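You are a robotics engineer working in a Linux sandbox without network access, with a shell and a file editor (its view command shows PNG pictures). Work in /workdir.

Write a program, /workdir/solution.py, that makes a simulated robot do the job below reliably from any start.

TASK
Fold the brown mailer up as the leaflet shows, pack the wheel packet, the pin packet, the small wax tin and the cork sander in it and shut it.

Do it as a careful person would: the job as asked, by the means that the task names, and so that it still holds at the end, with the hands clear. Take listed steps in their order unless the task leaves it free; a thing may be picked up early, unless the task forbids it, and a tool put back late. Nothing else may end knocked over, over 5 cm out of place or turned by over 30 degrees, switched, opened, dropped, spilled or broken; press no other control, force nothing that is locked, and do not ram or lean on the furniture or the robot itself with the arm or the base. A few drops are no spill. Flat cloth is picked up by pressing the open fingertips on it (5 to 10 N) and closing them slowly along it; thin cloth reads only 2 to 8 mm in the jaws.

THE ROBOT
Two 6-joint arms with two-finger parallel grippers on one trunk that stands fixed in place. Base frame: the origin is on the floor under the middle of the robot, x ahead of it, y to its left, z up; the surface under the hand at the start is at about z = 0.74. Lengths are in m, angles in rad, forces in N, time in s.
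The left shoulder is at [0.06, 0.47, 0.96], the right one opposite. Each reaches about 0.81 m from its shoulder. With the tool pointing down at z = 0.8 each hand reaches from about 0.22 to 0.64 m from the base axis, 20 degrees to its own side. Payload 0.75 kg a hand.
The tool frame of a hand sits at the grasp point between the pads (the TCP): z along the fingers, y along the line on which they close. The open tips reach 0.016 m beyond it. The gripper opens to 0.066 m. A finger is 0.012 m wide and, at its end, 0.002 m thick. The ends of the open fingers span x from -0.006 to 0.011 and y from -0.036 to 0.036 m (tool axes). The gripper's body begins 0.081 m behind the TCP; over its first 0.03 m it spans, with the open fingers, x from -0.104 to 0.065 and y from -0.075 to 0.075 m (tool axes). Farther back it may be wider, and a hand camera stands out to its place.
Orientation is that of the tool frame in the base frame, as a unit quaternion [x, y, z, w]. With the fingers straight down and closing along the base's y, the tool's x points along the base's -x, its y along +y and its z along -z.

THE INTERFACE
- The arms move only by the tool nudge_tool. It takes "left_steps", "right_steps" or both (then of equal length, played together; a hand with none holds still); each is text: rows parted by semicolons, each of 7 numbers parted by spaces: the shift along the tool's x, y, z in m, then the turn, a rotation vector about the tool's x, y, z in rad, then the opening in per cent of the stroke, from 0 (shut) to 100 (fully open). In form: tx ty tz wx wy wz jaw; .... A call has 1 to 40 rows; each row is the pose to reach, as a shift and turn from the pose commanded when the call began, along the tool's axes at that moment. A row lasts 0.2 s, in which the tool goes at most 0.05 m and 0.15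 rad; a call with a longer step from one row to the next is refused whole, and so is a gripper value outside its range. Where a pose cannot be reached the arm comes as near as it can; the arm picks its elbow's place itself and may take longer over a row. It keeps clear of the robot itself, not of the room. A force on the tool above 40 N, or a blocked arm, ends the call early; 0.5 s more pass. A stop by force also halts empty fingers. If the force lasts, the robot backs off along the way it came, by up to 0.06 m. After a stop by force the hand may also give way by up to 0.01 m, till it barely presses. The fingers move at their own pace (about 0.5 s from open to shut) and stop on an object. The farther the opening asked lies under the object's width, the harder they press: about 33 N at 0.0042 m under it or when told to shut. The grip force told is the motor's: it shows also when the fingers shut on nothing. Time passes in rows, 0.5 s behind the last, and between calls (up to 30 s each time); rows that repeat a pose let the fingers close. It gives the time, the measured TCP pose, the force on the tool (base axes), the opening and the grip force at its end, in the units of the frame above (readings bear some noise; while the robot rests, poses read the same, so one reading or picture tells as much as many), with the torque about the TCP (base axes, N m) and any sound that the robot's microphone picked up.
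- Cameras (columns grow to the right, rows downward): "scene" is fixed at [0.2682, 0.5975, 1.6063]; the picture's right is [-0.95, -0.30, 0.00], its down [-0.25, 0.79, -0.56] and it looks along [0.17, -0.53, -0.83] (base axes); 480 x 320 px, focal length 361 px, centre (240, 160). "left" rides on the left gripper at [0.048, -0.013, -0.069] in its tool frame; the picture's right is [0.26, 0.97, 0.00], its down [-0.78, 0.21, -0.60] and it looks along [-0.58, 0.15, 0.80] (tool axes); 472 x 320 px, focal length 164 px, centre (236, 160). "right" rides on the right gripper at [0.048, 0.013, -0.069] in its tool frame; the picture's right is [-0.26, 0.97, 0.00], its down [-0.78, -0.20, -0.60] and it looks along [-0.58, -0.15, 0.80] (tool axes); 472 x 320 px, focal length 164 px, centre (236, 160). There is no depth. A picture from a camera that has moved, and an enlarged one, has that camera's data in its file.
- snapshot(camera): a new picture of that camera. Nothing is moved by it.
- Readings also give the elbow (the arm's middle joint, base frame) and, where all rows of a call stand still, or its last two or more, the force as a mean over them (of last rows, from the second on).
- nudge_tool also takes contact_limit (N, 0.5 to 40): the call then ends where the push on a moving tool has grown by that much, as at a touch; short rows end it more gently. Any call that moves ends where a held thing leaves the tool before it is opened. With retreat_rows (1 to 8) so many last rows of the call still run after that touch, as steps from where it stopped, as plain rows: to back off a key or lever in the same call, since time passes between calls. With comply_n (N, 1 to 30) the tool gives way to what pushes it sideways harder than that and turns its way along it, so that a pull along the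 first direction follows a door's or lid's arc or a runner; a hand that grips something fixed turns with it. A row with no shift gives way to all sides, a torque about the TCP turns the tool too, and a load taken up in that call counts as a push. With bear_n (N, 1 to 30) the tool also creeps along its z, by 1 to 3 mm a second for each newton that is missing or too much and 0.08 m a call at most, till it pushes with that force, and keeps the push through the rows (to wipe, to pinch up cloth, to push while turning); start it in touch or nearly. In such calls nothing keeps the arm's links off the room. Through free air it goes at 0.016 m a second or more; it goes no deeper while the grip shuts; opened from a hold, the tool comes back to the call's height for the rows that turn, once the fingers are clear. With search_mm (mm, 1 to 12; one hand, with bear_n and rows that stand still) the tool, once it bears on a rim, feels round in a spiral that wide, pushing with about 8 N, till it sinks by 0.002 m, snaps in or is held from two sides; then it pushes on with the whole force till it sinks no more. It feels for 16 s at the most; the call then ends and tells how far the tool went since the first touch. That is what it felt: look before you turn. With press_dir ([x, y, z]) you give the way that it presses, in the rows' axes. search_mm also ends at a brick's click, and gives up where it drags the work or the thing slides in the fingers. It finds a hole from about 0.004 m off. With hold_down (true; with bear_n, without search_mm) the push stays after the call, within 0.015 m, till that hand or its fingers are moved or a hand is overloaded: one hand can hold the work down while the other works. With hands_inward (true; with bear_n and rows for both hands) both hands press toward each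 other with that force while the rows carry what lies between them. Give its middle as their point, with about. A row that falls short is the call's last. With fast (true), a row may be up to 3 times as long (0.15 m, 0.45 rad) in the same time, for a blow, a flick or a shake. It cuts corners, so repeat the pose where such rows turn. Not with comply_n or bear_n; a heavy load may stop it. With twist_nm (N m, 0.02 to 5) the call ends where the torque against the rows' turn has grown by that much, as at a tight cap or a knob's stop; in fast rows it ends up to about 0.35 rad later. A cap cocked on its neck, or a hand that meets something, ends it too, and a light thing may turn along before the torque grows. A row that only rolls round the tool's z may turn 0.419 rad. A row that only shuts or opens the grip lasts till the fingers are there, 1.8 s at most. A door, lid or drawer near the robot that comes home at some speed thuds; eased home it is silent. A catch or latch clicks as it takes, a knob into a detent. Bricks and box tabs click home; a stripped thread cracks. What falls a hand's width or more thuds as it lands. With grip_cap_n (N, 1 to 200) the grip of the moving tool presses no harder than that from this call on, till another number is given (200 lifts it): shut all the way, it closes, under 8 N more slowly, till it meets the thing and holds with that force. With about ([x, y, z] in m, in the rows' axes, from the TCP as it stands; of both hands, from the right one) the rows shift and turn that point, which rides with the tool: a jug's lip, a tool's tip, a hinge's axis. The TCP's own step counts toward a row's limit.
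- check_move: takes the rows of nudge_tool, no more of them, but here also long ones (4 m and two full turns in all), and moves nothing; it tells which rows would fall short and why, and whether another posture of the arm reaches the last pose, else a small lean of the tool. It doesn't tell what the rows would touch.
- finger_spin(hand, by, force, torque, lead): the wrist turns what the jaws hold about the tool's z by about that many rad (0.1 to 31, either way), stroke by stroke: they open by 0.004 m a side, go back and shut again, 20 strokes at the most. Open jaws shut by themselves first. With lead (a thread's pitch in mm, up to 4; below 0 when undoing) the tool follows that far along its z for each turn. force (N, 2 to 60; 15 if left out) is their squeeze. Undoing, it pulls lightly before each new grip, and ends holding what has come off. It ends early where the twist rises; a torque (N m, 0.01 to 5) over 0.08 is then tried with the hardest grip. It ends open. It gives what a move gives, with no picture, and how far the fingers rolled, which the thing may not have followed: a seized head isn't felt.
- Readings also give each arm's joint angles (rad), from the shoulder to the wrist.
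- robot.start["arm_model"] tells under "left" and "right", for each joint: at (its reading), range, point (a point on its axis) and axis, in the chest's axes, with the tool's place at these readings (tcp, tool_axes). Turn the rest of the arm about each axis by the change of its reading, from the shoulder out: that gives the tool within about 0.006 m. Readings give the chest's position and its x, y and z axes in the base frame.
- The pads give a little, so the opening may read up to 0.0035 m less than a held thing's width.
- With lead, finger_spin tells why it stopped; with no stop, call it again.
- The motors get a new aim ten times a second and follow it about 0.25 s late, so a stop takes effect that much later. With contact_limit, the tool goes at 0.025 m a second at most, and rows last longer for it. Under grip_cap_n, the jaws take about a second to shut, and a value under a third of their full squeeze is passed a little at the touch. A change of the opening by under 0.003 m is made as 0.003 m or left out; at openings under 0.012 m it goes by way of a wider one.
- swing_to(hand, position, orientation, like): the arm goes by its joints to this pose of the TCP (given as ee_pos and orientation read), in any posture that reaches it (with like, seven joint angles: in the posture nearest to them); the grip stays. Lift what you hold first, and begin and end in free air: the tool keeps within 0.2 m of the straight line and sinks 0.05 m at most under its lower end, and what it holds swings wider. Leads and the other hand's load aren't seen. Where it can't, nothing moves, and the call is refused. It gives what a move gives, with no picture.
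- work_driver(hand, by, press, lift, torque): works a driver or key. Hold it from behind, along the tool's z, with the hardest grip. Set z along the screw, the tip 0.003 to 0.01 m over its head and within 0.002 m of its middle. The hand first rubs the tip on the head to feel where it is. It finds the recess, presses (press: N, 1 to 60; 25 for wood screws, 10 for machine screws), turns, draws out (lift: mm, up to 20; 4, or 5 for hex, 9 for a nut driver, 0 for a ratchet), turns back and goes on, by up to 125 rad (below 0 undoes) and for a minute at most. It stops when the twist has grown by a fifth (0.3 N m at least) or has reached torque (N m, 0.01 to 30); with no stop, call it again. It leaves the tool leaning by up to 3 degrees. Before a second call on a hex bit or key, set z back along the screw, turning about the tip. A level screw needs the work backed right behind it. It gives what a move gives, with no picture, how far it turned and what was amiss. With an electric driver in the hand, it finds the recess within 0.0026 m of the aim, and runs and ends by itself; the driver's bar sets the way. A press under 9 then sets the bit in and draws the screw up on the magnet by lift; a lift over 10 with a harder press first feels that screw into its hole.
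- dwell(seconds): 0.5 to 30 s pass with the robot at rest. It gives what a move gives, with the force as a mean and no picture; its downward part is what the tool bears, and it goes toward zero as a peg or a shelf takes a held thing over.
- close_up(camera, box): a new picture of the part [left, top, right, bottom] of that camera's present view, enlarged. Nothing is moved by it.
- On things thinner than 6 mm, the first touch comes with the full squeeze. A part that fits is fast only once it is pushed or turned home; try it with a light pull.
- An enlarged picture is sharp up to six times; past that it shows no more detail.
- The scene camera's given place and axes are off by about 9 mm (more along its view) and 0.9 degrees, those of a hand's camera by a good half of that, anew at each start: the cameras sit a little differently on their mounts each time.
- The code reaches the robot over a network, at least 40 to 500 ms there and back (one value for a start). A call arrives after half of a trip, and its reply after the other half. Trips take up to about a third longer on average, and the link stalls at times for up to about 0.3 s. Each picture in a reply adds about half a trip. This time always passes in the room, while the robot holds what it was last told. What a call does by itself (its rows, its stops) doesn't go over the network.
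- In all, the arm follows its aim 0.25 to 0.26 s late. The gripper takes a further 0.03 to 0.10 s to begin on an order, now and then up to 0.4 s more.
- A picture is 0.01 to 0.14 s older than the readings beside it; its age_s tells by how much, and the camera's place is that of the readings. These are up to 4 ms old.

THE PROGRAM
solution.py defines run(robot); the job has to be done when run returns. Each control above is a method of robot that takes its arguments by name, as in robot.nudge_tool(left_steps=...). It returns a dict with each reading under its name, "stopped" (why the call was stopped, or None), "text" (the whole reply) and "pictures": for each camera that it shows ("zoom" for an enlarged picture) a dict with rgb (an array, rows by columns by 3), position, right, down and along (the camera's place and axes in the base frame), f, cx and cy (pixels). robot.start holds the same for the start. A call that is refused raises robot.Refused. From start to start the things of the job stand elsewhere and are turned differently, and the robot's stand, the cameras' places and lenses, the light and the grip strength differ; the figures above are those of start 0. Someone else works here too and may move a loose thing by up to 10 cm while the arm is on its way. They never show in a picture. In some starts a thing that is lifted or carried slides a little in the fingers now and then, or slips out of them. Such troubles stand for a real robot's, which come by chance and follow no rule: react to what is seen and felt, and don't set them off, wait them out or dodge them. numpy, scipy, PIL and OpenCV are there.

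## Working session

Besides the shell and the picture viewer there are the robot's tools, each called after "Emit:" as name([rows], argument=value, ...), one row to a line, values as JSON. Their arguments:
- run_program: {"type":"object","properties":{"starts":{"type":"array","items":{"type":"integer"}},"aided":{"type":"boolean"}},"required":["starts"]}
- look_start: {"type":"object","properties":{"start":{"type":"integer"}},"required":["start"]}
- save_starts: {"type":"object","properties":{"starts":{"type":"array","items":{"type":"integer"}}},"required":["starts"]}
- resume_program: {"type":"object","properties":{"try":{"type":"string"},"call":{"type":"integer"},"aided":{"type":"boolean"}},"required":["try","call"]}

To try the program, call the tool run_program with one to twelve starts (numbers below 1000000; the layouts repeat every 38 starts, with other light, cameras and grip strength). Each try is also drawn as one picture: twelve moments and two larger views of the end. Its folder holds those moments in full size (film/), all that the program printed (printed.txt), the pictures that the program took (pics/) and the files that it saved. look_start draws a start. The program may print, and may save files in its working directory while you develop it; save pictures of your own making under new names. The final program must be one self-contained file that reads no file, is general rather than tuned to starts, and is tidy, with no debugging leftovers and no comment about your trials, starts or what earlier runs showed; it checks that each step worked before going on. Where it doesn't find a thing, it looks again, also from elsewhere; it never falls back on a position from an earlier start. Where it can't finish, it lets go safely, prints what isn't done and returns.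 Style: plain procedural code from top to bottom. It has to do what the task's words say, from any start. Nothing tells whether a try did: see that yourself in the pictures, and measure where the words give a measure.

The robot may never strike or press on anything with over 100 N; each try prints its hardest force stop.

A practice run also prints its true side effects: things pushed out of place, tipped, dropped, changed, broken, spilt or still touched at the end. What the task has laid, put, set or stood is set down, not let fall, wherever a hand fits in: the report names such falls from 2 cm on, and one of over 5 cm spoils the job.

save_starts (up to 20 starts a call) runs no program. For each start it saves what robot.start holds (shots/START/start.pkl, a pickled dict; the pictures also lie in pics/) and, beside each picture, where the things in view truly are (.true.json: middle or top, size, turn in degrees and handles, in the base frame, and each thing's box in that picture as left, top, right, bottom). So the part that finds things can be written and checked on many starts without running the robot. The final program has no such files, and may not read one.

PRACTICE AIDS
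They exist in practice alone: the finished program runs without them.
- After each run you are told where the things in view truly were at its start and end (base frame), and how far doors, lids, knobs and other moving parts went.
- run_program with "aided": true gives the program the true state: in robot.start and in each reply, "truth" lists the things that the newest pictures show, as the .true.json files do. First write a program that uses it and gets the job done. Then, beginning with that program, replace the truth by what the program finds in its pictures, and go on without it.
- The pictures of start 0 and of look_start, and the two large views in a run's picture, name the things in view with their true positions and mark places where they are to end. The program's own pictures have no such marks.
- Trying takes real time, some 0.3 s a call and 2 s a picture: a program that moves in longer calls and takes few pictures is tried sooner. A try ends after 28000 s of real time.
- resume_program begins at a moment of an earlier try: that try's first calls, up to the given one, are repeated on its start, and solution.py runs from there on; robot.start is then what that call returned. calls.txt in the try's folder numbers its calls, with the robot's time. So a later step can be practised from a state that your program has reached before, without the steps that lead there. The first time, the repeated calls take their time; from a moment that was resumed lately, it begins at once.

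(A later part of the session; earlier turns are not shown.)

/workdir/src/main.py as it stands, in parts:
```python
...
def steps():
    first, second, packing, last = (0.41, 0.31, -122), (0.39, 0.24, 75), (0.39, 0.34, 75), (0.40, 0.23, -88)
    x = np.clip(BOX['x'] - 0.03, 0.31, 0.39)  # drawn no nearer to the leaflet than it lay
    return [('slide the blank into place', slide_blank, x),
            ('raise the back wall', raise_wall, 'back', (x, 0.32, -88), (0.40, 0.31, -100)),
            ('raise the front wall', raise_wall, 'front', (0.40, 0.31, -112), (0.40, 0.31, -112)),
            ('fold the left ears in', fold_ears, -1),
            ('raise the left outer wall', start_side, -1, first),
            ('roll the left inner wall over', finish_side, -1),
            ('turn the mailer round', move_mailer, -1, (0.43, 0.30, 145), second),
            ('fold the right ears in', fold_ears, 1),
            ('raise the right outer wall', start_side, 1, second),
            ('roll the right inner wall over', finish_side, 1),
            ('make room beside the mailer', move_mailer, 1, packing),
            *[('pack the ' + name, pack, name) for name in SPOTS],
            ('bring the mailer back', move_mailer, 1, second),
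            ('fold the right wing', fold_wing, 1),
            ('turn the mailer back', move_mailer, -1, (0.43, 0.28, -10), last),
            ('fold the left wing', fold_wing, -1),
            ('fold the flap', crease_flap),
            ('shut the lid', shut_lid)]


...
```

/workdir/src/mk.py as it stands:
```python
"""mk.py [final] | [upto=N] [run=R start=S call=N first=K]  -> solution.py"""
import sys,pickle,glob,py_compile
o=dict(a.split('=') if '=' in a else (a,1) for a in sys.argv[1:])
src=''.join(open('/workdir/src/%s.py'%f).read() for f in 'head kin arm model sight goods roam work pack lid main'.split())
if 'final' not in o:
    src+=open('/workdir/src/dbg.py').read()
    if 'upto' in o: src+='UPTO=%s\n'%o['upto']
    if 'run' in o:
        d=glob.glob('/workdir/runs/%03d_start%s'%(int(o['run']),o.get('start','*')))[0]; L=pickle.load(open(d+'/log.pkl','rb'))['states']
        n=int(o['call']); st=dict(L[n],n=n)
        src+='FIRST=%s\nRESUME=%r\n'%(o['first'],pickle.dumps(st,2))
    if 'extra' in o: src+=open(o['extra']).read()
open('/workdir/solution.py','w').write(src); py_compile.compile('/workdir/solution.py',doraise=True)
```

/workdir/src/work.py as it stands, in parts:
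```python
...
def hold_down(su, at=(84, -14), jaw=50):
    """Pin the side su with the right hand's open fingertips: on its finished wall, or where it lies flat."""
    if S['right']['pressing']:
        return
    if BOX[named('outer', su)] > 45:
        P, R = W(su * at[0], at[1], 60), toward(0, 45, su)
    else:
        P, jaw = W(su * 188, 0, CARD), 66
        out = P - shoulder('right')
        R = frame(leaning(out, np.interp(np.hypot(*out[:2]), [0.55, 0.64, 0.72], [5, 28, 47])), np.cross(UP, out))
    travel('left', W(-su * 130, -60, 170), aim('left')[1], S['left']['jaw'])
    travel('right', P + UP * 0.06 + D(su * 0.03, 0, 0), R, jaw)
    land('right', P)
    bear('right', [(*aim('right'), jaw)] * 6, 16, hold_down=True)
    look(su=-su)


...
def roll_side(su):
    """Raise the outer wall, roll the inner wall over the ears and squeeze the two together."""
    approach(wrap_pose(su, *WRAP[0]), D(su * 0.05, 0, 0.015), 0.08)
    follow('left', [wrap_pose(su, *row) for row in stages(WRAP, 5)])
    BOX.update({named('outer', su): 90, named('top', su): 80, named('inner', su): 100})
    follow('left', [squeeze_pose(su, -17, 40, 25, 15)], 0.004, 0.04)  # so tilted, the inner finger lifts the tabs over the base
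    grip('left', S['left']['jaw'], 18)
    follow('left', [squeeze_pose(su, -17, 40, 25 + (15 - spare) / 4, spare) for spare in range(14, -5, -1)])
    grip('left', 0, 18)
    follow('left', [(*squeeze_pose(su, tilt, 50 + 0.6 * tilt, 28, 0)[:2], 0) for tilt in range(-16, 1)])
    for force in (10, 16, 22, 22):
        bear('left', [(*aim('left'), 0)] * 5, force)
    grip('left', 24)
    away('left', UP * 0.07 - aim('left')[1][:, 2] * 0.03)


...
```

```bash
cd /workdir && sed -i 's/(0.41, 0.31, -122), (0.39, 0.24, 75)/(0.405, 0.37, -123), (0.39, 0.24, 75)/' src/main.py && sed -i 's/approach(wrap_pose(su, \*WRAP\[0\]), D(su \* 0.05, 0, 0.015), 0.08)/approach(wrap_pose(su, *WRAP[0]), D(su * 0.035, 0, 0.015), 0.08)/; s/W(su \* 188, 0, CARD), 66/W(su * 194, 0, CARD), 66/' src/work.py && python3 src/mk.py final && (python3 src/mock.py 36 7 28 | cut -c1-200 & python3 src/mock.py 0 23 34 | cut -c1-200 > /tmp/m2.txt; wait; cat /tmp/m2.txt)
```

```text
   262 left fold_ears>approach>go leaflet [0.54 0.46 0.81] [-0.2  0.9  1.1  0.6  1.6  0.8]
   932 left crease_flap>lead otherarm [0.46 0.23 0.9 ] [ 0.9  0.6  2.2 -2.2  1.4  1.3]
   933 left crease_flap>grip otherarm [0.46 0.23 0.9 ] [ 0.9  0.6  2.2 -2.2  1.4  1.3]
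   934 left crease_flap otherarm [0.45 0.23 0.93] [ 0.8  0.2  2.1 -1.3  0.6  0.3]
   946 right shut_lid>tuck_flap>park>away>go otherarm [0.39 0.13 0.87] [0.9 1.  0.9 0.7 0.7 2.1]
   948 right shut_lid>tuck_flap>park>travel otherarm [ 0.35 -0.35  0.97] [ 0.4 -0.1  2.  -0.   1.2 -0. ]
   The mailer is folded, packed and shut.
ok 36 975 calls 164 pics 1734 s 15 cpu
   139 left raise_wall>lift_wall>take_ear>approach>go leaflet [0.52 0.45 0.77] [-0.1  1.1  0.9  0.4  1.8  2.8]
   262 left fold_ears>approach>go leaflet [0.54 0.46 0.81] [-0.2  0.9  1.1  0.6  1.6  0.8]
   908 left crease_flap>lead otherarm [0.46 0.23 0.9 ] [ 0.9  0.6  2.2 -2.2  1.4  1.3]
   909 left crease_flap>grip otherarm [0.46 0.23 0.9 ] [ 0.9  0.6  2.2 -2.2  1.4  1.3]
   910 left crease_flap otherarm [0.45 0.23 0.93] [ 0.8  0.2  2.1 -1.3  0.6  0.3]
   922 right shut_lid>tuck_flap>park>away>go otherarm [0.39 0.13 0.86] [0.9 1.  0.9 0.7 0.7 2.1]
   924 right shut_lid>tuck_flap>park>travel otherarm [ 0.35 -0.35  0.96] [ 0.4 -0.1  2.  -0.   1.2  0. ]
   The mailer is folded, packed and shut.
ok 7 951 calls 159 pics 1687 s 15 cpu
   278 left fold_ears>approach>go leaflet [0.54 0.46 0.81] [-0.2  0.9  1.1  0.6  1.6  0.8]
   947 left crease_flap>lead otherarm [0.46 0.23 0.9 ] [ 0.9  0.6  2.2 -2.2  1.4  1.3]
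   948 left crease_flap>grip otherarm [0.46 0.23 0.9 ] [ 0.9  0.6  2.2 -2.2  1.4  1.3]
   949 left crease_flap otherarm [0.45 0.23 0.93] [ 0.8  0.2  2.1 -1.3  0.6  0.3]
   961 right shut_lid>tuck_flap>park>away>go otherarm [0.39 0.13 0.87] [0.9 1.  0.9 0.7 0.7 2.1]
   963 right shut_lid>tuck_flap>park>travel otherarm [ 0.35 -0.35  0.97] [ 0.4 -0.1  2.  -0.   1.2  0. ]
   The mailer is folded, packed and shut.
ok 28 990 calls 166 pics 1752 s 15 cpu
   278 left fold_ears>approach>go leaflet [0.54 0.46 0.81] [-0.2  0.9  1.1  0.6  1.6  0.8]
   954 left crease_flap>lead otherarm [0.46 0.23 0.9 ] [ 0.9  0.6  2.2 -2.2  1.4  1.3]
   955 left crease_flap>grip otherarm [0.46 0.23 0.9 ] [ 0.9  0.6  2.2 -2.2  1.4  1.3]
   956 left crease_flap otherarm [0.45 0.23 0.93] [ 0.8  0.2  2.1 -1.3  0.6  0.3]
   968 right shut_lid>tuck_flap>park>away>go otherarm [0.39 0.13 0.86] [0.9 1.  0.9 0.7 0.7 2.1]
   970 right shut_lid>tuck_flap>park>travel otherarm [ 0.35 -0.35  0.96] [ 0.4 -0.1  2.  -0.   1.2  0. ]
   The mailer is folded, packed and shut.
ok 0 997 calls 166 pics 1779 s 15 cpu
   279 left fold_ears>approach>go leaflet [0.54 0.46 0.81] [-0.2  0.9  1.1  0.6  1.6  0.8]
   949 left crease_flap>lead otherarm [0.46 0.23 0.9 ] [ 0.9  0.6  2.2 -2.2  1.4  1.3]
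   950 left crease_flap>grip otherarm [0.46 0.23 0.9 ] [ 0.9  0.6  2.2 -2.2  1.4  1.3]
   951 left crease_flap otherarm [0.45 0.23 0.93] [ 0.8  0.2  2.1 -1.3  0.6  0.3]
   963 right shut_lid>tuck_flap>park>away>go otherarm [0.39 0.13 0.87] [0.9 1.  0.9 0.7 0.7 2.1]
   965 right shut_lid>tuck_flap>park>travel otherarm [ 0.35 -0.35  0.97] [ 0.4 -0.1  2.  -0.   1.2  0. ]
   The mailer is folded, packed and shut.
ok 23 992 calls 166 pics 1755 s 16 cpu
   279 left fold_ears>approach>go leaflet [0.54 0.46 0.81] [-0.2  0.9  1.1  0.6  1.6  0.8]
   955 left crease_flap>lead otherarm [0.46 0.23 0.9 ] [ 0.9  0.6  2.2 -2.2  1.4  1.3]
   956 left crease_flap>grip otherarm [0.46 0.23 0.9 ] [ 0.9  0.6  2.2 -2.2  1.4  1.3]
   957 left crease_flap otherarm [0.45 0.23 0.93] [ 0.8  0.2  2.1 -1.3  0.6  0.3]
   969 right shut_lid>tuck_flap>park>away>go otherarm [0.39 0.13 0.87] [0.9 1.  0.9 0.7 0.7 2.1]
   971 right shut_lid>tuck_flap>park>travel otherarm [ 0.35 -0.35  0.96] [ 0.4 -0.1  2.   0.   1.2 -0. ]
   The mailer is folded, packed and shut.
ok 34 998 calls 166 pics 1778 s 15 cpu
```

```bash
cd /workdir
python3 src/mk.py upto=3 && cat dev/o.sh
```

```text
cd /workdir; cat $(ls -d runs/* | tail -1)/out.txt | grep -v '^      A' | sed -E 's/ [a-zA-Z]+=-?[012]( |$)/ /g;s/ [a-zA-Z]+=-?[012]( |$)/ /g' | cut -c1-${1:-200}
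```

Emit:
run_program(starts=[36,7,28], aided=true)

```text
start 36: the program ran to its end; ended at 591 s after 296 calls; force stops 0; side effects: none; picture: runs/065_start36/film.png
truly, at the start (base frame, m): brown mailer middle [0.33, 0.13, 0.741], turned -84.0 degrees; wheel packet middle [0.423, -0.206, 0.765], turned -6.0 degrees; brown mailer inside top [0.334, 0.13, 0.743], turned -84.0 degrees; pin packet middle [0.421, -0.278, 0.765], turned 7.0 degrees; small wax tin middle [0.329, -0.206, 0.765], turned -90.0 degrees; cork sander middle [0.329, -0.278, 0.765], turned -12.0 degrees; goods board middle [0.375, -0.24, 0.748], turned -90.0 degrees; brown mailer right outer wall middle [0.343, 0.008, 0.741], turned to -0.0 degrees (shut 90.0, open 0.0); brown mailer right back ear middle [0.426, 0.024, 0.741], turned to 0.0 degrees (shut 90.0, open 0.0); brown mailer back wall middle [0.416, 0.139, 0.741], turned to -0.0 degrees (shut 90.0, open 0.0); brown mailer right wall top middle [0.346, -0.024, 0.741], turned to 0.0 degrees (shut 90.0, open 0.0); brown mailer right front ear middle [0.258, 0.007, 0.741], turned to -0.0 degrees (shut 90.0, open 0.0); brown mailer front wall middle [0.246, 0.121, 0.741], turned to 0.0 degrees (shut 90.0, open 0.0); brown mailer right inner wall middle [0.35, -0.056, 0.741], turned to 0.0 degrees (shut 90.0, open 0.0); brown mailer right lid wing middle [0.51, 0.045, 0.741], turned to 0.0 degrees (shut 90.0, open 0.0); brown mailer lid middle [0.499, 0.147, 0.741], turned to -0.0 degrees (shut 90.0, open 0.0)
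truly, at the end (base frame, m): brown mailer middle [0.402, 0.302, 0.741], turned -114.0 degrees; wheel packet middle [0.423, -0.206, 0.765], turned -6.0 degrees; brown mailer inside top [0.405, 0.3, 0.743], turned -114.0 degrees; pin packet middle [0.421, -0.278, 0.765], turned 7.0 degrees; small wax tin middle [0.329, -0.206, 0.765], turned -90.0 degrees; cork sander middle [0.329, -0.278, 0.765], turned -12.0 degrees; goods board middle [0.375, -0.24, 0.748], turned -90.0 degrees; brown mailer left front ear middle [0.395, 0.43, 0.769], turned to -1.6 degrees (shut 90.0, open 0.0); brown mailer left inner wall middle [0.477, 0.472, 0.742], turned to 0.8 degrees (shut 90.0, open 0.0); brown mailer left lid wing middle [0.522, 0.361, 0.852], turned to 0.2 degrees (shut 90.0, open 0.0); brown mailer left outer wall middle [0.451, 0.414, 0.742], turned to 0.1 degrees (shut 90.0, open 0.0); brown mailer front wall middle [0.349, 0.325, 0.77], turned to 87.6 degrees (shut 90.0, open 0.0); brown mailer left back ear middle [0.504, 0.382, 0.769], turned to 6.4 degrees (shut 90.0, open 0.0); brown mailer tuck flap middle [0.499, 0.259, 0.928], turned to -0.0 degrees (shut 90.0, open 0.0); brown mailer lid middle [0.48, 0.267, 0.851], turned to -0.1 degrees (shut 90.0, open 0.0); brown mailer back wall middle [0.46, 0.276, 0.77], turned to 75.1 degrees (shut 90.0, open 0.0)
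truly, parts that move: brown mailer right outer wall turns from 90 (shut) to 0 (open) degrees: -0 at the start, -0 to 0.1 on the way, 0.1 at the end; brown mailer right back ear turns from 90 (shut) to 0 (open) degrees: 0 at the start, 0 to 0.5 on the way, 0.5 at the end; brown mailer back wall turns from 90 (shut) to 0 (open) degrees: -0 at the start, -0.3 to 146.2 on the way, 75.1 at the end; brown mailer right wall top turns from 90 (shut) to 0 (open) degrees: 0 at the start, 0 to 0 on the way, 0 at the end; brown mailer right front ear turns from 90 (shut) to 0 (open) degrees: -0 at the start, -43.6 to 0.5 on the way, -18.9 at the end; brown mailer front wall turns from 90 (shut) to 0 (open) degrees: 0 at the start, -1 to 152.5 on the way, 87.6 at the end; brown mailer right inner wall turns from 90 (shut) to 0 (open) degrees: 0 at the start, 0 to 0 on the way, 0 at the end; brown mailer right lid wing turns from 90 (shut) to 0 (open) degrees: 0 at the start, 0 to 0.5 on the way, 0.4 at the end
The mailer is folded, packed and shut.

start 7: the program ran to its end; ended at 511 s after 267 calls; force stops 0; side effects: none; picture: runs/065_start7/film.png
truly, at the start (base frame, m): brown mailer middle [0.469, 0.289, 0.741], turned -88.0 degrees; wheel packet middle [0.523, -0.006, 0.765], turned -6.0 degrees; brown mailer inside top [0.473, 0.289, 0.743], turned -88.0 degrees; pin packet middle [0.521, -0.078, 0.765], turned 7.0 degrees; small wax tin middle [0.429, -0.006, 0.765], turned -90.0 degrees; cork sander middle [0.429, -0.078, 0.765], turned -12.0 degrees; brown mailer front wall middle [0.384, 0.286, 0.741], turned to 0.0 degrees (shut 90.0, open 0.0); brown mailer right front ear middle [0.39, 0.171, 0.741], turned to -0.0 degrees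 (shut 90.0, open 0.0); brown mailer left front ear middle [0.38, 0.4, 0.741], turned to -0.0 degrees (shut 90.0, open 0.0); brown mailer right outer wall middle [0.474, 0.167, 0.741], turned to -0.0 degrees (shut 90.0, open 0.0); brown mailer back wall middle [0.555, 0.293, 0.741], turned to -0.0 degrees (shut 90.0, open 0.0); brown mailer left outer wall middle [0.464, 0.412, 0.741], turned to -0.0 degrees (shut 90.0, open 0.0); brown mailer right wall top middle [0.476, 0.134, 0.741], turned to 0.0 degrees (shut 90.0, open 0.0); brown mailer left wall top middle [0.463, 0.444, 0.741], turned to 0.0 degrees (shut 90.0, open 0.0); brown mailer right back ear middle [0.558, 0.178, 0.741], turned to 0.0 degrees (shut 90.0, open 0.0); goods board middle [0.475, -0.04, 0.748], turned -90.0 degrees
truly, at the end (base frame, m): brown mailer middle [0.401, 0.306, 0.741], turned -109.0 degrees; wheel packet middle [0.523, -0.006, 0.765], turned -6.0 degrees; brown mailer inside top [0.405, 0.304, 0.743], turned -109.0 degrees; pin packet middle [0.521, -0.078, 0.765], turned 7.0 degrees; small wax tin middle [0.429, -0.006, 0.765], turned -90.0 degrees; cork sander middle [0.429, -0.078, 0.765], turned -12.0 degrees; brown mailer left front ear middle [0.385, 0.433, 0.769], turned to 3.0 degrees (shut 90.0, open 0.0); brown mailer left inner wall middle [0.463, 0.482, 0.744], turned to 0.9 degrees (shut 90.0, open 0.0); brown mailer left lid wing middle [0.514, 0.376, 0.852], turned to 0.1 degrees (shut 90.0, open 0.0); brown mailer left wall top middle [0.452, 0.452, 0.742], turned to 0.8 degrees (shut 90.0, open 0.0); brown mailer left outer wall middle [0.442, 0.421, 0.742], turned to 0.7 degrees (shut 90.0, open 0.0); brown mailer left back ear middle [0.496, 0.394, 0.769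], turned to 6.4 degrees (shut 90.0, open 0.0); brown mailer front wall middle [0.346, 0.325, 0.77], turned to 86.7 degrees (shut 90.0, open 0.0); brown mailer tuck flap middle [0.497, 0.272, 0.929], turned to 0.1 degrees (shut 90.0, open 0.0); brown mailer lid middle [0.48, 0.279, 0.851], turned to 0.0 degrees (shut 90.0, open 0.0); brown mailer back wall middle [0.461, 0.285, 0.77], turned to 76.5 degrees (shut 90.0, open 0.0)
truly, parts that move: brown mailer front wall turns from 90 (shut) to 0 (open) degrees: 0 at the start, -0.7 to 151.1 on the way, 86.7 at the end; brown mailer right front ear turns from 90 (shut) to 0 (open) degrees: -0 at the start, -37.9 to 0.7 on the way, -15.8 at the end; brown mailer left front ear turns from 90 (shut) to 0 (open) degrees: -0 at the start, -54.3 to 118.3 on the way, 3 at the end; brown mailer right outer wall turns from 90 (shut) to 0 (open) degrees: -0 at the start, -0 to 0.6 on the way, 0.1 at the end; brown mailer back wall turns from 90 (shut) to 0 (open) degrees: -0 at the start, -0.2 to 147.8 on the way, 76.5 at the end; brown mailer left outer wall turns from 90 (shut) to 0 (open) degrees: -0 at the start, -0.2 to 1.4 on the way, 0.7 at the end; brown mailer right wall top turns from 90 (shut) to 0 (open) degrees: 0 at the start, 0 to 1.2 on the way, 0.7 at the end; brown mailer left wall top turns from 90 (shut) to 0 (open) degrees: 0 at the start, -0.3 to 5 on the way, 0.8 at the end
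The mailer is folded, packed and shut.

start 28: the program ran to its end; ended at 168 s after 93 calls; force stops 0; side effects: none; picture: runs/065_start28/film.png
truly, at the start (base frame, m): brown mailer middle [0.343, 0.082, 0.741], turned -127.0 degrees; wheel packet middle [0.423, -0.213, 0.765], turned -54.0 degrees; brown mailer inside top [0.346, 0.08, 0.743], turned -127.0 degrees; pin packet middle [0.369, -0.259, 0.765], turned -41.0 degrees; small wax tin middle [0.36, -0.143, 0.765], turned -138.0 degrees; cork sander middle [0.307, -0.191, 0.765], turned -60.0 degrees; goods board middle [0.366, -0.2, 0.748], turned -138.0 degrees; brown mailer back wall middle [0.412, 0.031, 0.741], turned to -0.0 degrees (shut 90.0, open 0.0); brown mailer right lid wing middle [0.419, -0.102, 0.741], turned to 0.0 degrees (shut 90.0, open 0.0); brown mailer front wall middle [0.275, 0.133, 0.741], turned to 0.0 degrees (shut 90.0, open 0.0); brown mailer right outer wall middle [0.27, -0.016, 0.741], turned to -0.0 degrees (shut 90.0, open 0.0); brown mailer right back ear middle [0.342, -0.06, 0.741], turned to 0.0 degrees (shut 90.0, open 0.0); brown mailer left outer wall middle [0.416, 0.18, 0.741], turned to -0.0 degrees (shut 90.0, open 0.0); brown mailer right wall top middle [0.251, -0.042, 0.741], turned to 0.0 degrees (shut 90.0, open 0.0); brown mailer left back ear middle [0.479, 0.124, 0.741], turned to 0.0 degrees (shut 90.0, open 0.0); brown mailer lid middle [0.479, -0.019, 0.741], turned to -0.0 degrees (shut 90.0, open 0.0)
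truly, at the end (base frame, m): brown mailer middle [0.345, 0.3, 0.742], turned -121.0 degrees; wheel packet middle [0.423, -0.213, 0.765], turned -54.0 degrees; brown mailer inside top [0.348, 0.298, 0.743], turned -121.0 degrees; pin packet middle [0.369, -0.259, 0.765], turned -41.0 degrees; small wax tin middle [0.36, -0.143, 0.765], turned -138.0 degrees; cork sander middle [0.307, -0.191, 0.765], turned -60.0 degrees; brown mailer left front ear middle [0.331, 0.441, 0.742], turned to 0.0 degrees (shut 90.0, open 0.0); brown mailer front wall middle [0.272, 0.343, 0.742], turned to 0.2 degrees (shut 90.0, open 0.0); brown mailer left outer wall middle [0.408, 0.405, 0.742], turned to 0.0 degrees (shut 90.0, open 0.0); brown mailer left wall top middle [0.424, 0.433, 0.742], turned to -0.1 degrees (shut 90.0, open 0.0); brown mailer left inner wall middle [0.441, 0.46, 0.742], turned to 0.1 degrees (shut 90.0, open 0.0); brown mailer right front ear middle [0.214, 0.244, 0.742], turned to 0.0 degrees (shut 90.0, open 0.0); goods board middle [0.366, -0.2, 0.748], turned -138.0 degrees; brown mailer left back ear middle [0.476, 0.355, 0.742], turned to 0.0 degrees (shut 90.0, open 0.0); brown mailer back wall middle [0.418, 0.256, 0.742], turned to -0.3 degrees (shut 90.0, open 0.0); brown mailer right outer wall middle [0.282, 0.194, 0.742], turned to -0.0 degrees (shut 90.0, open 0.0)
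truly, parts that move: brown mailer back wall turns from 90 (shut) to 0 (open) degrees: -0 at the start, -0.3 to -0 on the way, -0.3 at the end; brown mailer right lid wing turns from 90 (shut) to 0 (open) degrees: 0 at the start, 0 to 0 on the way, 0 at the end; brown mailer front wall turns from 90 (shut) to 0 (open) degrees: 0 at the start, 0 to 0.2 on the way, 0.2 at the end; brown mailer right outer wall turns from 90 (shut) to 0 (open) degrees: -0 at the start, -0 to -0 on the way, -0 at the end; brown mailer right back ear turns from 90 (shut) to 0 (open) degrees: 0 at the start, 0 to 0 on the way, 0 at the end; brown mailer left outer wall turns from 90 (shut) to 0 (open) degrees: -0 at the start, -0 to -0 on the way, 0 at the end; brown mailer right wall top turns from 90 (shut) to 0 (open) degrees: 0 at the start, 0 to 0 on the way, 0 at the end; brown mailer left back ear turns from 90 (shut) to 0 (open) degrees: 0 at the start, 0 to 0 on the way, 0 at the end
Trouble: a move of the left arm fell short
Trouble: a move of the left arm fell short
Trouble: a move of the left arm fell short
Not done: slide the blank into place; raise the back wall; raise the front wall
```

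```bash
cd /workdir && cut -c1-170 runs/065_start36/out.txt | head -150; echo; cut -c1-200 runs/065_start28/out.txt
```

```text
#60 CAL 0.329 0.135 -83.6 | box 5 0 -0 y-0 t0 [ 1.5  0.3 -0.1 -6.6  1.3  0.7] [-0.4 -0.1  0.2  2.1 -1.   0.2]
#60 STEP slide_blank 0.31
  #69 carry l [-380.     9.     2.2] F3,-3,8 g65.9 | box -167 -3 1 y-5 t0  
  #70 away>go>follow l [-187.     1.6   56.5] F0,0,-4 g65.9 | box 27 -7 1 y-5 t0  
#77 LOOK ok (375, 7) 0.304 0.308 -88.3 | box 6 2 1 y-1 t0 
#77 STEP raise_wall back (np.float64(0.31), 0.32, -88) (0.4, 0.31, -100)
  #79 pinch_roll>grip l [-114.9   78.5   58.5] F0,-5,1 g65.9 | box 6 2 1 y-1 t0  
  #87 pinch_roll>heights>bear l [-114.5   81.2    1. ] F0,-4,19 g65.9 | box 6 2 1 y-1 t0  
  #88 pinch_roll>heights>bear l [-112.9   86.5    2.4] F0,-3,1 g65.9 | box 6 3 -0 y-1 t0  
  #89 pinch_roll>heights>bear l [-112.5   88.7   -0.2] F-1,-5,23 g65.9 | box 6 4 1 y-1 t0  
  #90 pinch_roll>heights>bear l [-112.9   88.2    0.1] F0,0,14 g65.9 | box 6 4 1 y-1 t0  
  #91 pinch_roll>heights>bear l [-112.8   88.3   -0.1] F0,0,18 g65.9 | box 6 4 1 y-1 t0  
  #92 pinch_roll>grip l [-113.    88.5   -0.1] F1,-2,18 g64.4 | box 5 4 1 y-1 t0  
  #93 pinch_roll>grip l [-113.    88.5   -0.1] F1,-2,18 g64.3 | box 5 4 1 y-1 t0  
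  #94 pinch_roll>bear l [-105.8   87.5   18.3] F0,0,15 g58.2 | box 5 4 1 y-1 t0 earBL=43 
  #95 pinch_roll>away>go>follow l [-99.4  80.5  62.5] F-1,0,-3 g58.0 | box 6 3 1 y-1 t0 earBL=17 
#102 LOOK ok (363, 24) 0.304 0.308 -87.9 | box 6 2 1 y-1 t0 earBL=16(17)
  #104 pinch_roll>grip l [-114.7   78.5   59.2] F0,0,1 g65.9 | box 6 2 1 y-1 t0  
  #114 pinch_roll>heights>bear l [-114.9   82.     1.1] F-4,-4,18 g65.9 | box 6 2 1 y-1 t0  
  #115 pinch_roll>heights>bear l [-114.3   82.     2.2] F-3,-5,14 g65.4 | box 6 2 1 y-1 t0  
  #116 pinch_roll>heights>bear l [-113.8   83.6    0.4] F0,-1,18 g65.8 | box 6 3 1 y-1 t0  
  #117 pinch_roll>heights>bear l [-114.1   82.9    0.6] F0,2,8 g65.9 | box 6 3 1 y-1 t0  
  #118 pinch_roll>grip l [-113.1   81.7    0.4] F2,3,8 g57.0 | box 3 2 1 y-1 t0  
  #119 pinch_roll>grip l [-113.1   81.7    0.4] F2,3,8 g57.0 | box 3 2 1 y-1 t0  
  #120 pinch_roll>bear l [-104.4   86.6   17.8] F0,-2,14 g48.4 | box 4 5 1 y-1 t0 earBL=64 
  #121 pinch_roll>away>go>follow l [-98.7  80.9  51.2] F0,1,0 g47.7 | box 11 2 1 y-0 t0 earBL=30 stopped in row 4 (left hand): the held thing left the tool; the commanded
  #122 pinch_roll>away>go>follow l [-93.4  82.9  78.3] F-1,0,-3 g47.7 | box 11 2 1 y-0 t0  
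#129 LOOK ok (294, 23) 0.304 0.303 -87.9 | box 6 3 1 y-0 t0 earBL=28(30)
  #131 crease_ear>take_ear>approach>go>follow l [-146.7   82.6   19.4] F1,-3,2 g40.0 | box 6 3 1 y-0 t0  
  #132 crease_ear>take_ear>approach>go>follow l [-111.5   85.4   23.2] F-1,4,-4 g40.0 | box 6 3 1 y-0 t0  
  #133 crease_ear>take_ear>pinch>grip l [-110.8   85.6   23.7] F-1,4,-1 g2.0 | box 10 2 2 y-1 t1 earBL=42 
  #134 crease_ear>take_ear>pinch>grip l [-110.8   85.5   23.8] F-1,3,0 g2.0 | box 10 2 2 y-1 t1  
  #135 crease_ear>carry l [-127.4   88.    20.4] F4,-4,6 g2.1 | box -7 4 1 y-1 t0  
  #136 crease_ear>bend>lead l [-74.3  84.3  27.6] F0,-5,6 g2.0 | box 8 2 1 y0 t0 earBL=118 
  #137 crease_ear>bend>lead l [-104.1   84.2   27.9] F0,-4,8 g2.0 | box 8 1 1 y-1 t0 earBL=62 
  #138 crease_ear>let_go>grip l [-104.3   82.7   25.2] F0,-4,2 g23.9 | box 8 1 1 y-1 t0 earBL=60 
  #139 crease_ear>let_go>away>go>follow l [-127.7   84.    71.5] F0,0,-2 g23.9 | box 8 1 1 y-1 t0  
#145 LOOK ok (350, 11) 0.308 0.318 -88.2 | box 6 3 1 y-1 t0 earBL=61(60)
  #148 lift_wall>take_ear>approach>go>follow l [-117.8  124.8   14.9] F0,-5,2 g26.0 | box 6 3 1 y-1 t0  
  #149 lift_wall>take_ear>approach>go>follow l [-97.4  99.   17.4] F-1,6,-3 g26.0 | box 6 3 1 y-1 t0  
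  #150 lift_wall>take_ear>pinch>grip l [-96.3  99.2  17.7] F0,4,-1 g2.0 | box 8 2 1 y-1 t0  
  #151 lift_wall>take_ear>pinch>grip l [-96.3  99.2  17.9] F0,3,0 g2.0 | box 8 2 1 y-1 t0  
  #152 lift_wall>bend>lead l [-101.2   89.6   33.9] F-1,6,-2 g2.2 | box 9 2 3 y-1 t2 earBL=41 back=24 front=2 
  #153 lift_wall>bend>lead l [-103.2   80.8   36.2] F1,0,4 g2.5 | box 8 -2 1 y-2 t1 earBL=22 back=44 
  #154 lift_wall>carry l [-71.9 187.6  34.9] F0,-8,5 g2.4 | box 18 82 -0 y-16 t0  
  #155 lift_wall>bend>lead l [-105.2   57.8   47.3] F-2,5,-2 g2.2 | box 4 -5 3 y-7 t2 earBL=6 back=85 
  #156 lift_wall>bend>lead l [-103.1   38.2   42.3] F-2,5,-2 g2.0 | box 7 -8 2 y-7 t1 earBL=-20 back=121 
  #157 lift_wall>bend>lead l [-98.7  30.8  39.2] F-2,5,0 g2.0 | box 8 -8 1 y-6 t0 earBL=-47 back=138 
  #158 lift_wall>bear l [-97.4  35.8  36.9] F-2,-2,16 g2.1 | box 5 -11 1 y-11 t0 earBL=-51 back=142 
  #159 lift_wall>bear l [-98.9  34.   32.5] F-2,-8,28 g2.9 | box 4 -11 1 y-12 t0 earBL=-46 back=146 
  #161 lift_wall>bend>lead l [-103.    36.6   37.7] F2,-4,2 g2.0 | box -8 -33 2 y-22 t1 earBL=-7 back=120 
  #162 lift_wall>bend>lead l [-105.    53.2   45.2] F0,3,2 g2.0 | box 8 -7 26 y-9 t10 earBL=6 topL=6 innerL=3 back=99 
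  #163 lift_wall>let_go>grip l [-104.6   51.4   43.7] F0,3,1 g24.1 | box 4 -7 1 y-8 t0 topL=1 innerL=1 back=86 
  #164 lift_wall>let_go>away>go>follow l [-164.2   47.1   82. ] F1,-1,-4 g23.9 | box 4 -9 1 y-8 t0 back=83 
#170 LOOK ok (421, 6) 0.388 0.315 -106.9 | box 6 5 1 y-1 t0 back=83(83) earBR=-8 earBL=10(7)
#170 STEP raise_wall front (0.4, 0.31, -112) (0.4, 0.31, -112)
  #172 pinch_roll>grip l [-113.6  -80.1   62.1] F-1,4,-2 g65.7 | box 6 5 1 y-1 t0  
  #181 pinch_roll>heights>bear l [-115.3  -79.1    1. ] F-1,-2,15 g65.5 | box 6 5 1 y-1 t0  
  #182 pinch_roll>heights>bear l [-115.5  -76.1    2.2] F0,-2,13 g65.7 | box 8 5 1 y-1 t0 front=0 
  #183 pinch_roll>heights>bear l [-115.6  -76.4    0.5] F2,-7,16 g65.8 | box 8 5 1 y-1 t0  
  #184 pinch_roll>heights>bear l [-115.8  -76.3    0.1] F0,0,11 g65.7 | box 7 6 1 y-1 t0  
  #185 pinch_roll>heights>bear l [-115.8  -76.2    0.6] F-1,-1,17 g65.7 | box 7 6 1 y-1 t0  
  #186 pinch_roll>heights>bear l [-115.8  -76.     0.3] F0,-2,11 g65.7 | box 7 6 1 y-1 t0  
  #187 pinch_roll>grip l [-113.9  -75.1    0.1] F2,-1,20 g59.4 | box 6 7 1 y-1 t0 back=81 
  #188 pinch_roll>grip l [-113.9  -75.1    0.1] F2,-1,20 g59.4 | box 6 7 1 y-1 t0  
  #189 pinch_roll>bear l [-109.2  -74.5   16.5] F1,-7,13 g51.2 | box 3 7 1 y-1 t0 earFL=2 
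  #190 pinch_roll>away>go>follow l [-97.9 -76.3  64.4] F0,-1,-4 g52.4 | box 3 7 1 y-1 t0  
#197 LOOK ok (377, 3) 0.391 0.318 -107.6 | box 7 5 1 y-0 t0 earFL=-1(2)
  #199 pinch_roll>grip l [-114.5  -80.2   61.5] F-2,4,-2 g65.9 | box 7 5 1 y-0 t0  
  #208 pinch_roll>heights>bear l [-115.2  -79.5    1.1] F-2,0,9 g65.9 | box 7 5 1 y-0 t0  
  #209 pinch_roll>heights>bear l [-115.2  -76.2    1.9] F0,-1,13 g65.9 | box 7 7 1 y-1 t0  
  #210 pinch_roll>heights>bear l [-115.3  -76.8    0.9] F1,-6,13 g65.9 | box 7 7 1 y-1 t0  
  #211 pinch_roll>heights>bear l [-116.2  -75.1    0.6] F0,-2,10 g65.9 | box 7 7 1 y-2 t0 back=80 
  #212 pinch_roll>grip l [-113.7  -74.5    0.4] F3,-5,24 g59.4 | box 7 8 1 y-2 t0  
  #213 pinch_roll>grip l [-113.6  -74.5    0.4] F3,-6,24 g59.4 | box 7 8 1 y-2 t0  
  #214 pinch_roll>bear l [-110.3  -74.7   16.8] F0,-6,16 g53.2 | box 6 8 1 y-1 t0 earFL=41 
  #215 pinch_roll>away>go>follow l [-98.7 -77.8  61.9] F0,-1,-3 g52.2 | box 6 7 1 y-1 t0 earFL=15 
#222 LOOK ok (369, 0) 0.394 0.318 -108.3 | box 7 5 1 y-1 t0 earFL=13(15)
  #224 pinch_roll>grip l [-115.1  -78.2   61.6] F-2,4,-2 g65.7 | box 7 5 1 y-1 t0  
  #233 pinch_roll>heights>bear l [-114.5  -80.7    0.8] F1,-7,19 g65.0 | box 7 5 1 y-1 t0  
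  #234 pinch_roll>heights>bear l [-115.   -76.8    2.1] F-1,0,9 g65.8 | box 7 6 1 y-2 t0  
  #235 pinch_roll>heights>bear l [-115.1  -77.     0.7] F2,-8,18 g65.9 | box 7 6 1 y-2 t0  
  #236 pinch_roll>heights>bear l [-115.9  -74.9    0.1] F0,0,6 g65.7 | box 8 7 1 y-2 t0  
  #237 pinch_roll>grip l [-113.6  -74.3   -0. ] F2,-1,21 g58.0 | box 7 8 1 y-2 t0  
  #238 pinch_roll>grip l [-113.6  -74.4   -0. ] F1,-1,22 g58.0 | box 7 8 1 y-2 t0  
  #239 pinch_roll>bear l [-106.4  -74.7   18.8] F1,-5,15 g51.4 | box 4 8 1 y-2 t0 earFL=62 
  #240 pinch_roll>away>go>follow l [-99.1 -77.8  52.7] F1,1,0 g49.1 | box 13 4 1 y2 t0 earFL=28 back=76 stopped in row 4 (left hand): the held thing left the tool; the co
  #241 pinch_roll>away>go>follow l [-97.3 -77.6  79. ] F0,0,-4 g49.1 | box 13 4 1 y2 t0  
#248 LOOK ok (370, 0) 0.391 0.312 -105.4 | box 7 4 1 y-1 t0 earFL=28(28)
  #250 crease_ear>take_ear>approach>go>follow l [-147.7  -80.1   18.3] F1,-2,3 g39.8 | box 7 4 1 y-1 t0  
  #251 crease_ear>take_ear>approach>go>follow l [-111.4  -82.3   20.2] F-3,3,-3 g39.8 | box 7 4 1 y-1 t0  
  #252 crease_ear>take_ear>pinch>grip l [-111.   -81.6   20.7] F-3,3,-1 g2.0 | box 9 5 1 y-1 t0 earFL=42 
  #253 crease_ear>take_ear>pinch>grip l [-110.9  -81.7   20.7] F-3,3,0 g2.0 | box 9 4 1 y-1 t0  
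  #254 crease_ear>carry l [-119.2  -60.1   20.1] F3,-4,4 g2.0 | box 10 13 1 y-8 t0 back=75 
  #255 crease_ear>bend>lead l [-75.5 -81.8  27.2] F0,-4,5 g2.0 | box 4 7 1 y1 t0 earFL=118 
  #256 crease_ear>bend>lead l [-103.7  -80.6   27.6] F1,-4,4 g2.0 | box 8 5 1 y-1 t0 earFL=63 
  #257 crease_ear>let_go>grip l [-103.4  -81.1   26.8] F2,-3,2 g23.9 | box 8 5 -0 y-1 t0 earFL=60 
  #258 crease_ear>let_go>away>go>follow l [-125.9  -83.2   70.2] F0,-1,-3 g23.9 | box 8 5 -0 y-1 t0  
#264 LOOK ok (338, 2) 0.400 0.310 -112.1 | box 7 5 -0 y-1 t0 earFL=62(60)
  #266 lift_wall>take_ear>approach>go>follow l [-118.9 -126.1   14.3] F3,-1,3 g26.0 | box 7 5 -0 y-1 t0  
  #267 lift_wall>take_ear>approach>go>follow l [-97.2 -98.2  13.1] F1,-3,2 g26.0 | box 7 5 -0 y-1 t0  
  #268 lift_wall>take_ear>pinch>grip l [-97.4 -97.6  12.8] F1,-2,4 g2.0 | box 6 5 1 y-1 t0 earFL=61 
  #269 lift_wall>take_ear>pinch>grip l [-97.5 -97.4  12.9] F1,-2,4 g2.0 | box 6 5 1 y-1 t0  
  #270 lift_wall>bend>lead l [-101.5  -86.9   30.1] F3,-4,4 g2.2 | box 7 7 2 y-1 t2 earFL=40 front=26 
  #271 lift_wall>bend>lead l [-101.8  -78.5   36.6] F3,-3,3 g2.4 | box 7 10 3 y0 t2 earFL=21 front=44 
  #272 lift_wall>carry l [-102.9  -78.6   36.9] F-1,2,1 g2.4 | box 6 10 3 y0 t2  
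  #273 lift_wall>bend>lead l [-103.5  -55.5   42.8] F3,-5,2 g2.1 | box 6 12 2 y2 t1 earFL=2 front=87 
  #274 lift_wall>bend>lead l [-103.3  -35.8   41. ] F1,-1,-1 g2.0 | box 6 12 2 y1 t2 earFL=-24 front=122 
  #275 lift_wall>bend>lead l [-98.3 -27.9  37.1] F0,-1,0 g2.1 | box 6 13 2 y1 t1 earFL=-49 front=139 earFR=-4 
  #276 lift_wall>bear l [-97.6 -22.7  31.6] F1,-9,20 g2.1 | box 7 16 1 y1 t0 earFL=-56 front=148 earFR=-25 
  #277 lift_wall>bear l [-97.5 -20.1  28.5] F-2,-3,23 g2.4 | box 7 16 -0 y1 t0 front=152 earFR=-38 
  #278 lift_wall>settle l [-97.2 -20.   28.5] F-1,0,10 g2.2 | box 7 16 -0 y1 t0 earFR=-44 
  #279 lift_wall>bend>lead l [-101.8  -36.8   38.9] F3,-4,1 g2.0 | box 8 5 2 y-2 t1 earFL=-26 front=124 earFR=-19 
  #280 lift_wall>bend>lead l [-103.9  -50.9   42. ] F4,-4,1 g2.0 | box 7 4 2 y-2 t1 earFL=-2 front=97 
  #281 lift_wall>let_go>grip l [-104.7  -51.4   41.3] F3,-4,2 g23.9 | box 7 5 -0 y-2 t0 front=88 
  #282 lift_wall>let_go>away>go>follow l [-162.4  -46.3   78.9] F3,-4,2 g23.9 | box 7 5 -0 y-2 t0  
#288 LOOK ok (428, 7) 0.398 0.310 -113.2 | box 6 7 -0 y-1 t0 front=89(88) earFR=-19 earFL=-4(-2)
  #290 grip l [-188.    -8.1  198. ] F0,0,1 g12.0 | box 6 7 -0 y-1 t0  
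  #291 away>go>follow l [-227.2  -14.3  249.4] F7,-5,0 g12.0 | box 6 7 -0 y-1 t0  
  #294 grip r [622.7 211.3 214. ] F0,0,1 g65.9 | box 6 7 -0 y-1 t0  
  #295 away>go>follow r [625.3 212.3 284.5] F-1,0,-3 g65.9 | box 6 7 -0 y-1 t0  
The mailer is folded, packed and shut.

#59 CAL 0.343 0.082 -126.4 | box 0 -0 -0 y-1 t0 [-0.5 -0.  -0.3  1.5  1.   1.9] [-0.2  0.1 -0.3  0.9 -0.7  1.4]
#59 STEP slide_blank 0.3130903608539042
  #68 carry l [-368.3 -162.5    5.2] F0,7,8 g65.5 | box -175 -126 1 y5 t0  
  #69 away>go>follow l [-185.8   -0.5   53.7] F0,0,-3 g66.0 | box 5 43 1 y5 t0  
  #71 look>gaze>travel l [ -59.2 -117.1  141.4] F-5,1,-2 g0.0 | box 5 43 1 y5 t0  w 10 (row 10: the arm would meet the robot's body; short by 0.005 m and 0.052 rad)
right_ee_pos: [0.
Trouble: a move of the left arm fell short
While drawing the left hand back: swing_to was refused: it found no way there; nothing moved
  #73 grip r [524.1 430.7 209.5] F0,0,1 g66.0 | box 5 43 1 y5 t0  
  #74 away>go>follow r [524.3 432.2 280. ] F0,0,-4 g66.0 | box 5 43 1 y5 t0  
  #76 gaze>travel l [ -57.9 -116.8  141.4] F-3,0,-2 g0.0 | box 5 43 1 y5 t0  w 1 (row 1: the arm would meet the robot's body; short by 0.01 m and 0.087 rad)
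right_ee_pos: [0.348
Trouble: a move of the left arm fell short
While drawing the left hand back: swing_to was refused: it found no way there; nothing moved
  #78 grip r [527.6 433.4 207.7] F0,0,2 g66.0 | box 5 43 1 y5 t0  
  #79 away>go>follow r [526.7 434.  278.7] F1,0,-4 g66.0 | box 5 43 1 y5 t0  
  #81 gaze>travel l [ -57.3 -116.8  141.5] F-2,0,-2 g0.0 | box 5 43 1 y5 t0  w 1 (row 1: the arm would meet the robot's body; short by 0.009 m and 0.087 rad)
right_ee_pos: [0.34
Trouble: a move of the left arm fell short
While drawing the left hand back: swing_to was refused: it found no way there; nothing moved
  #83 grip r [527.1 433.2 208.9] F0,0,1 g66.0 | box 5 43 1 y5 t0  
  #84 away>go>follow r [526.4 433.9 279.8] F0,0,-3 g66.0 | box 5 43 1 y5 t0  
While drawing the left hand back: swing_to was refused: it found no way there; nothing moved
  #87 grip r [525.3 433.6 208.9] F0,0,1 g66.0 | box 5 43 1 y5 t0  
  #88 away>go>follow r [524.6 434.4 280.6] F0,0,-3 g66.0 | box 5 43 1 y5 t0  
Not done: slide the blank into place; raise the back wall; raise the front wall
```

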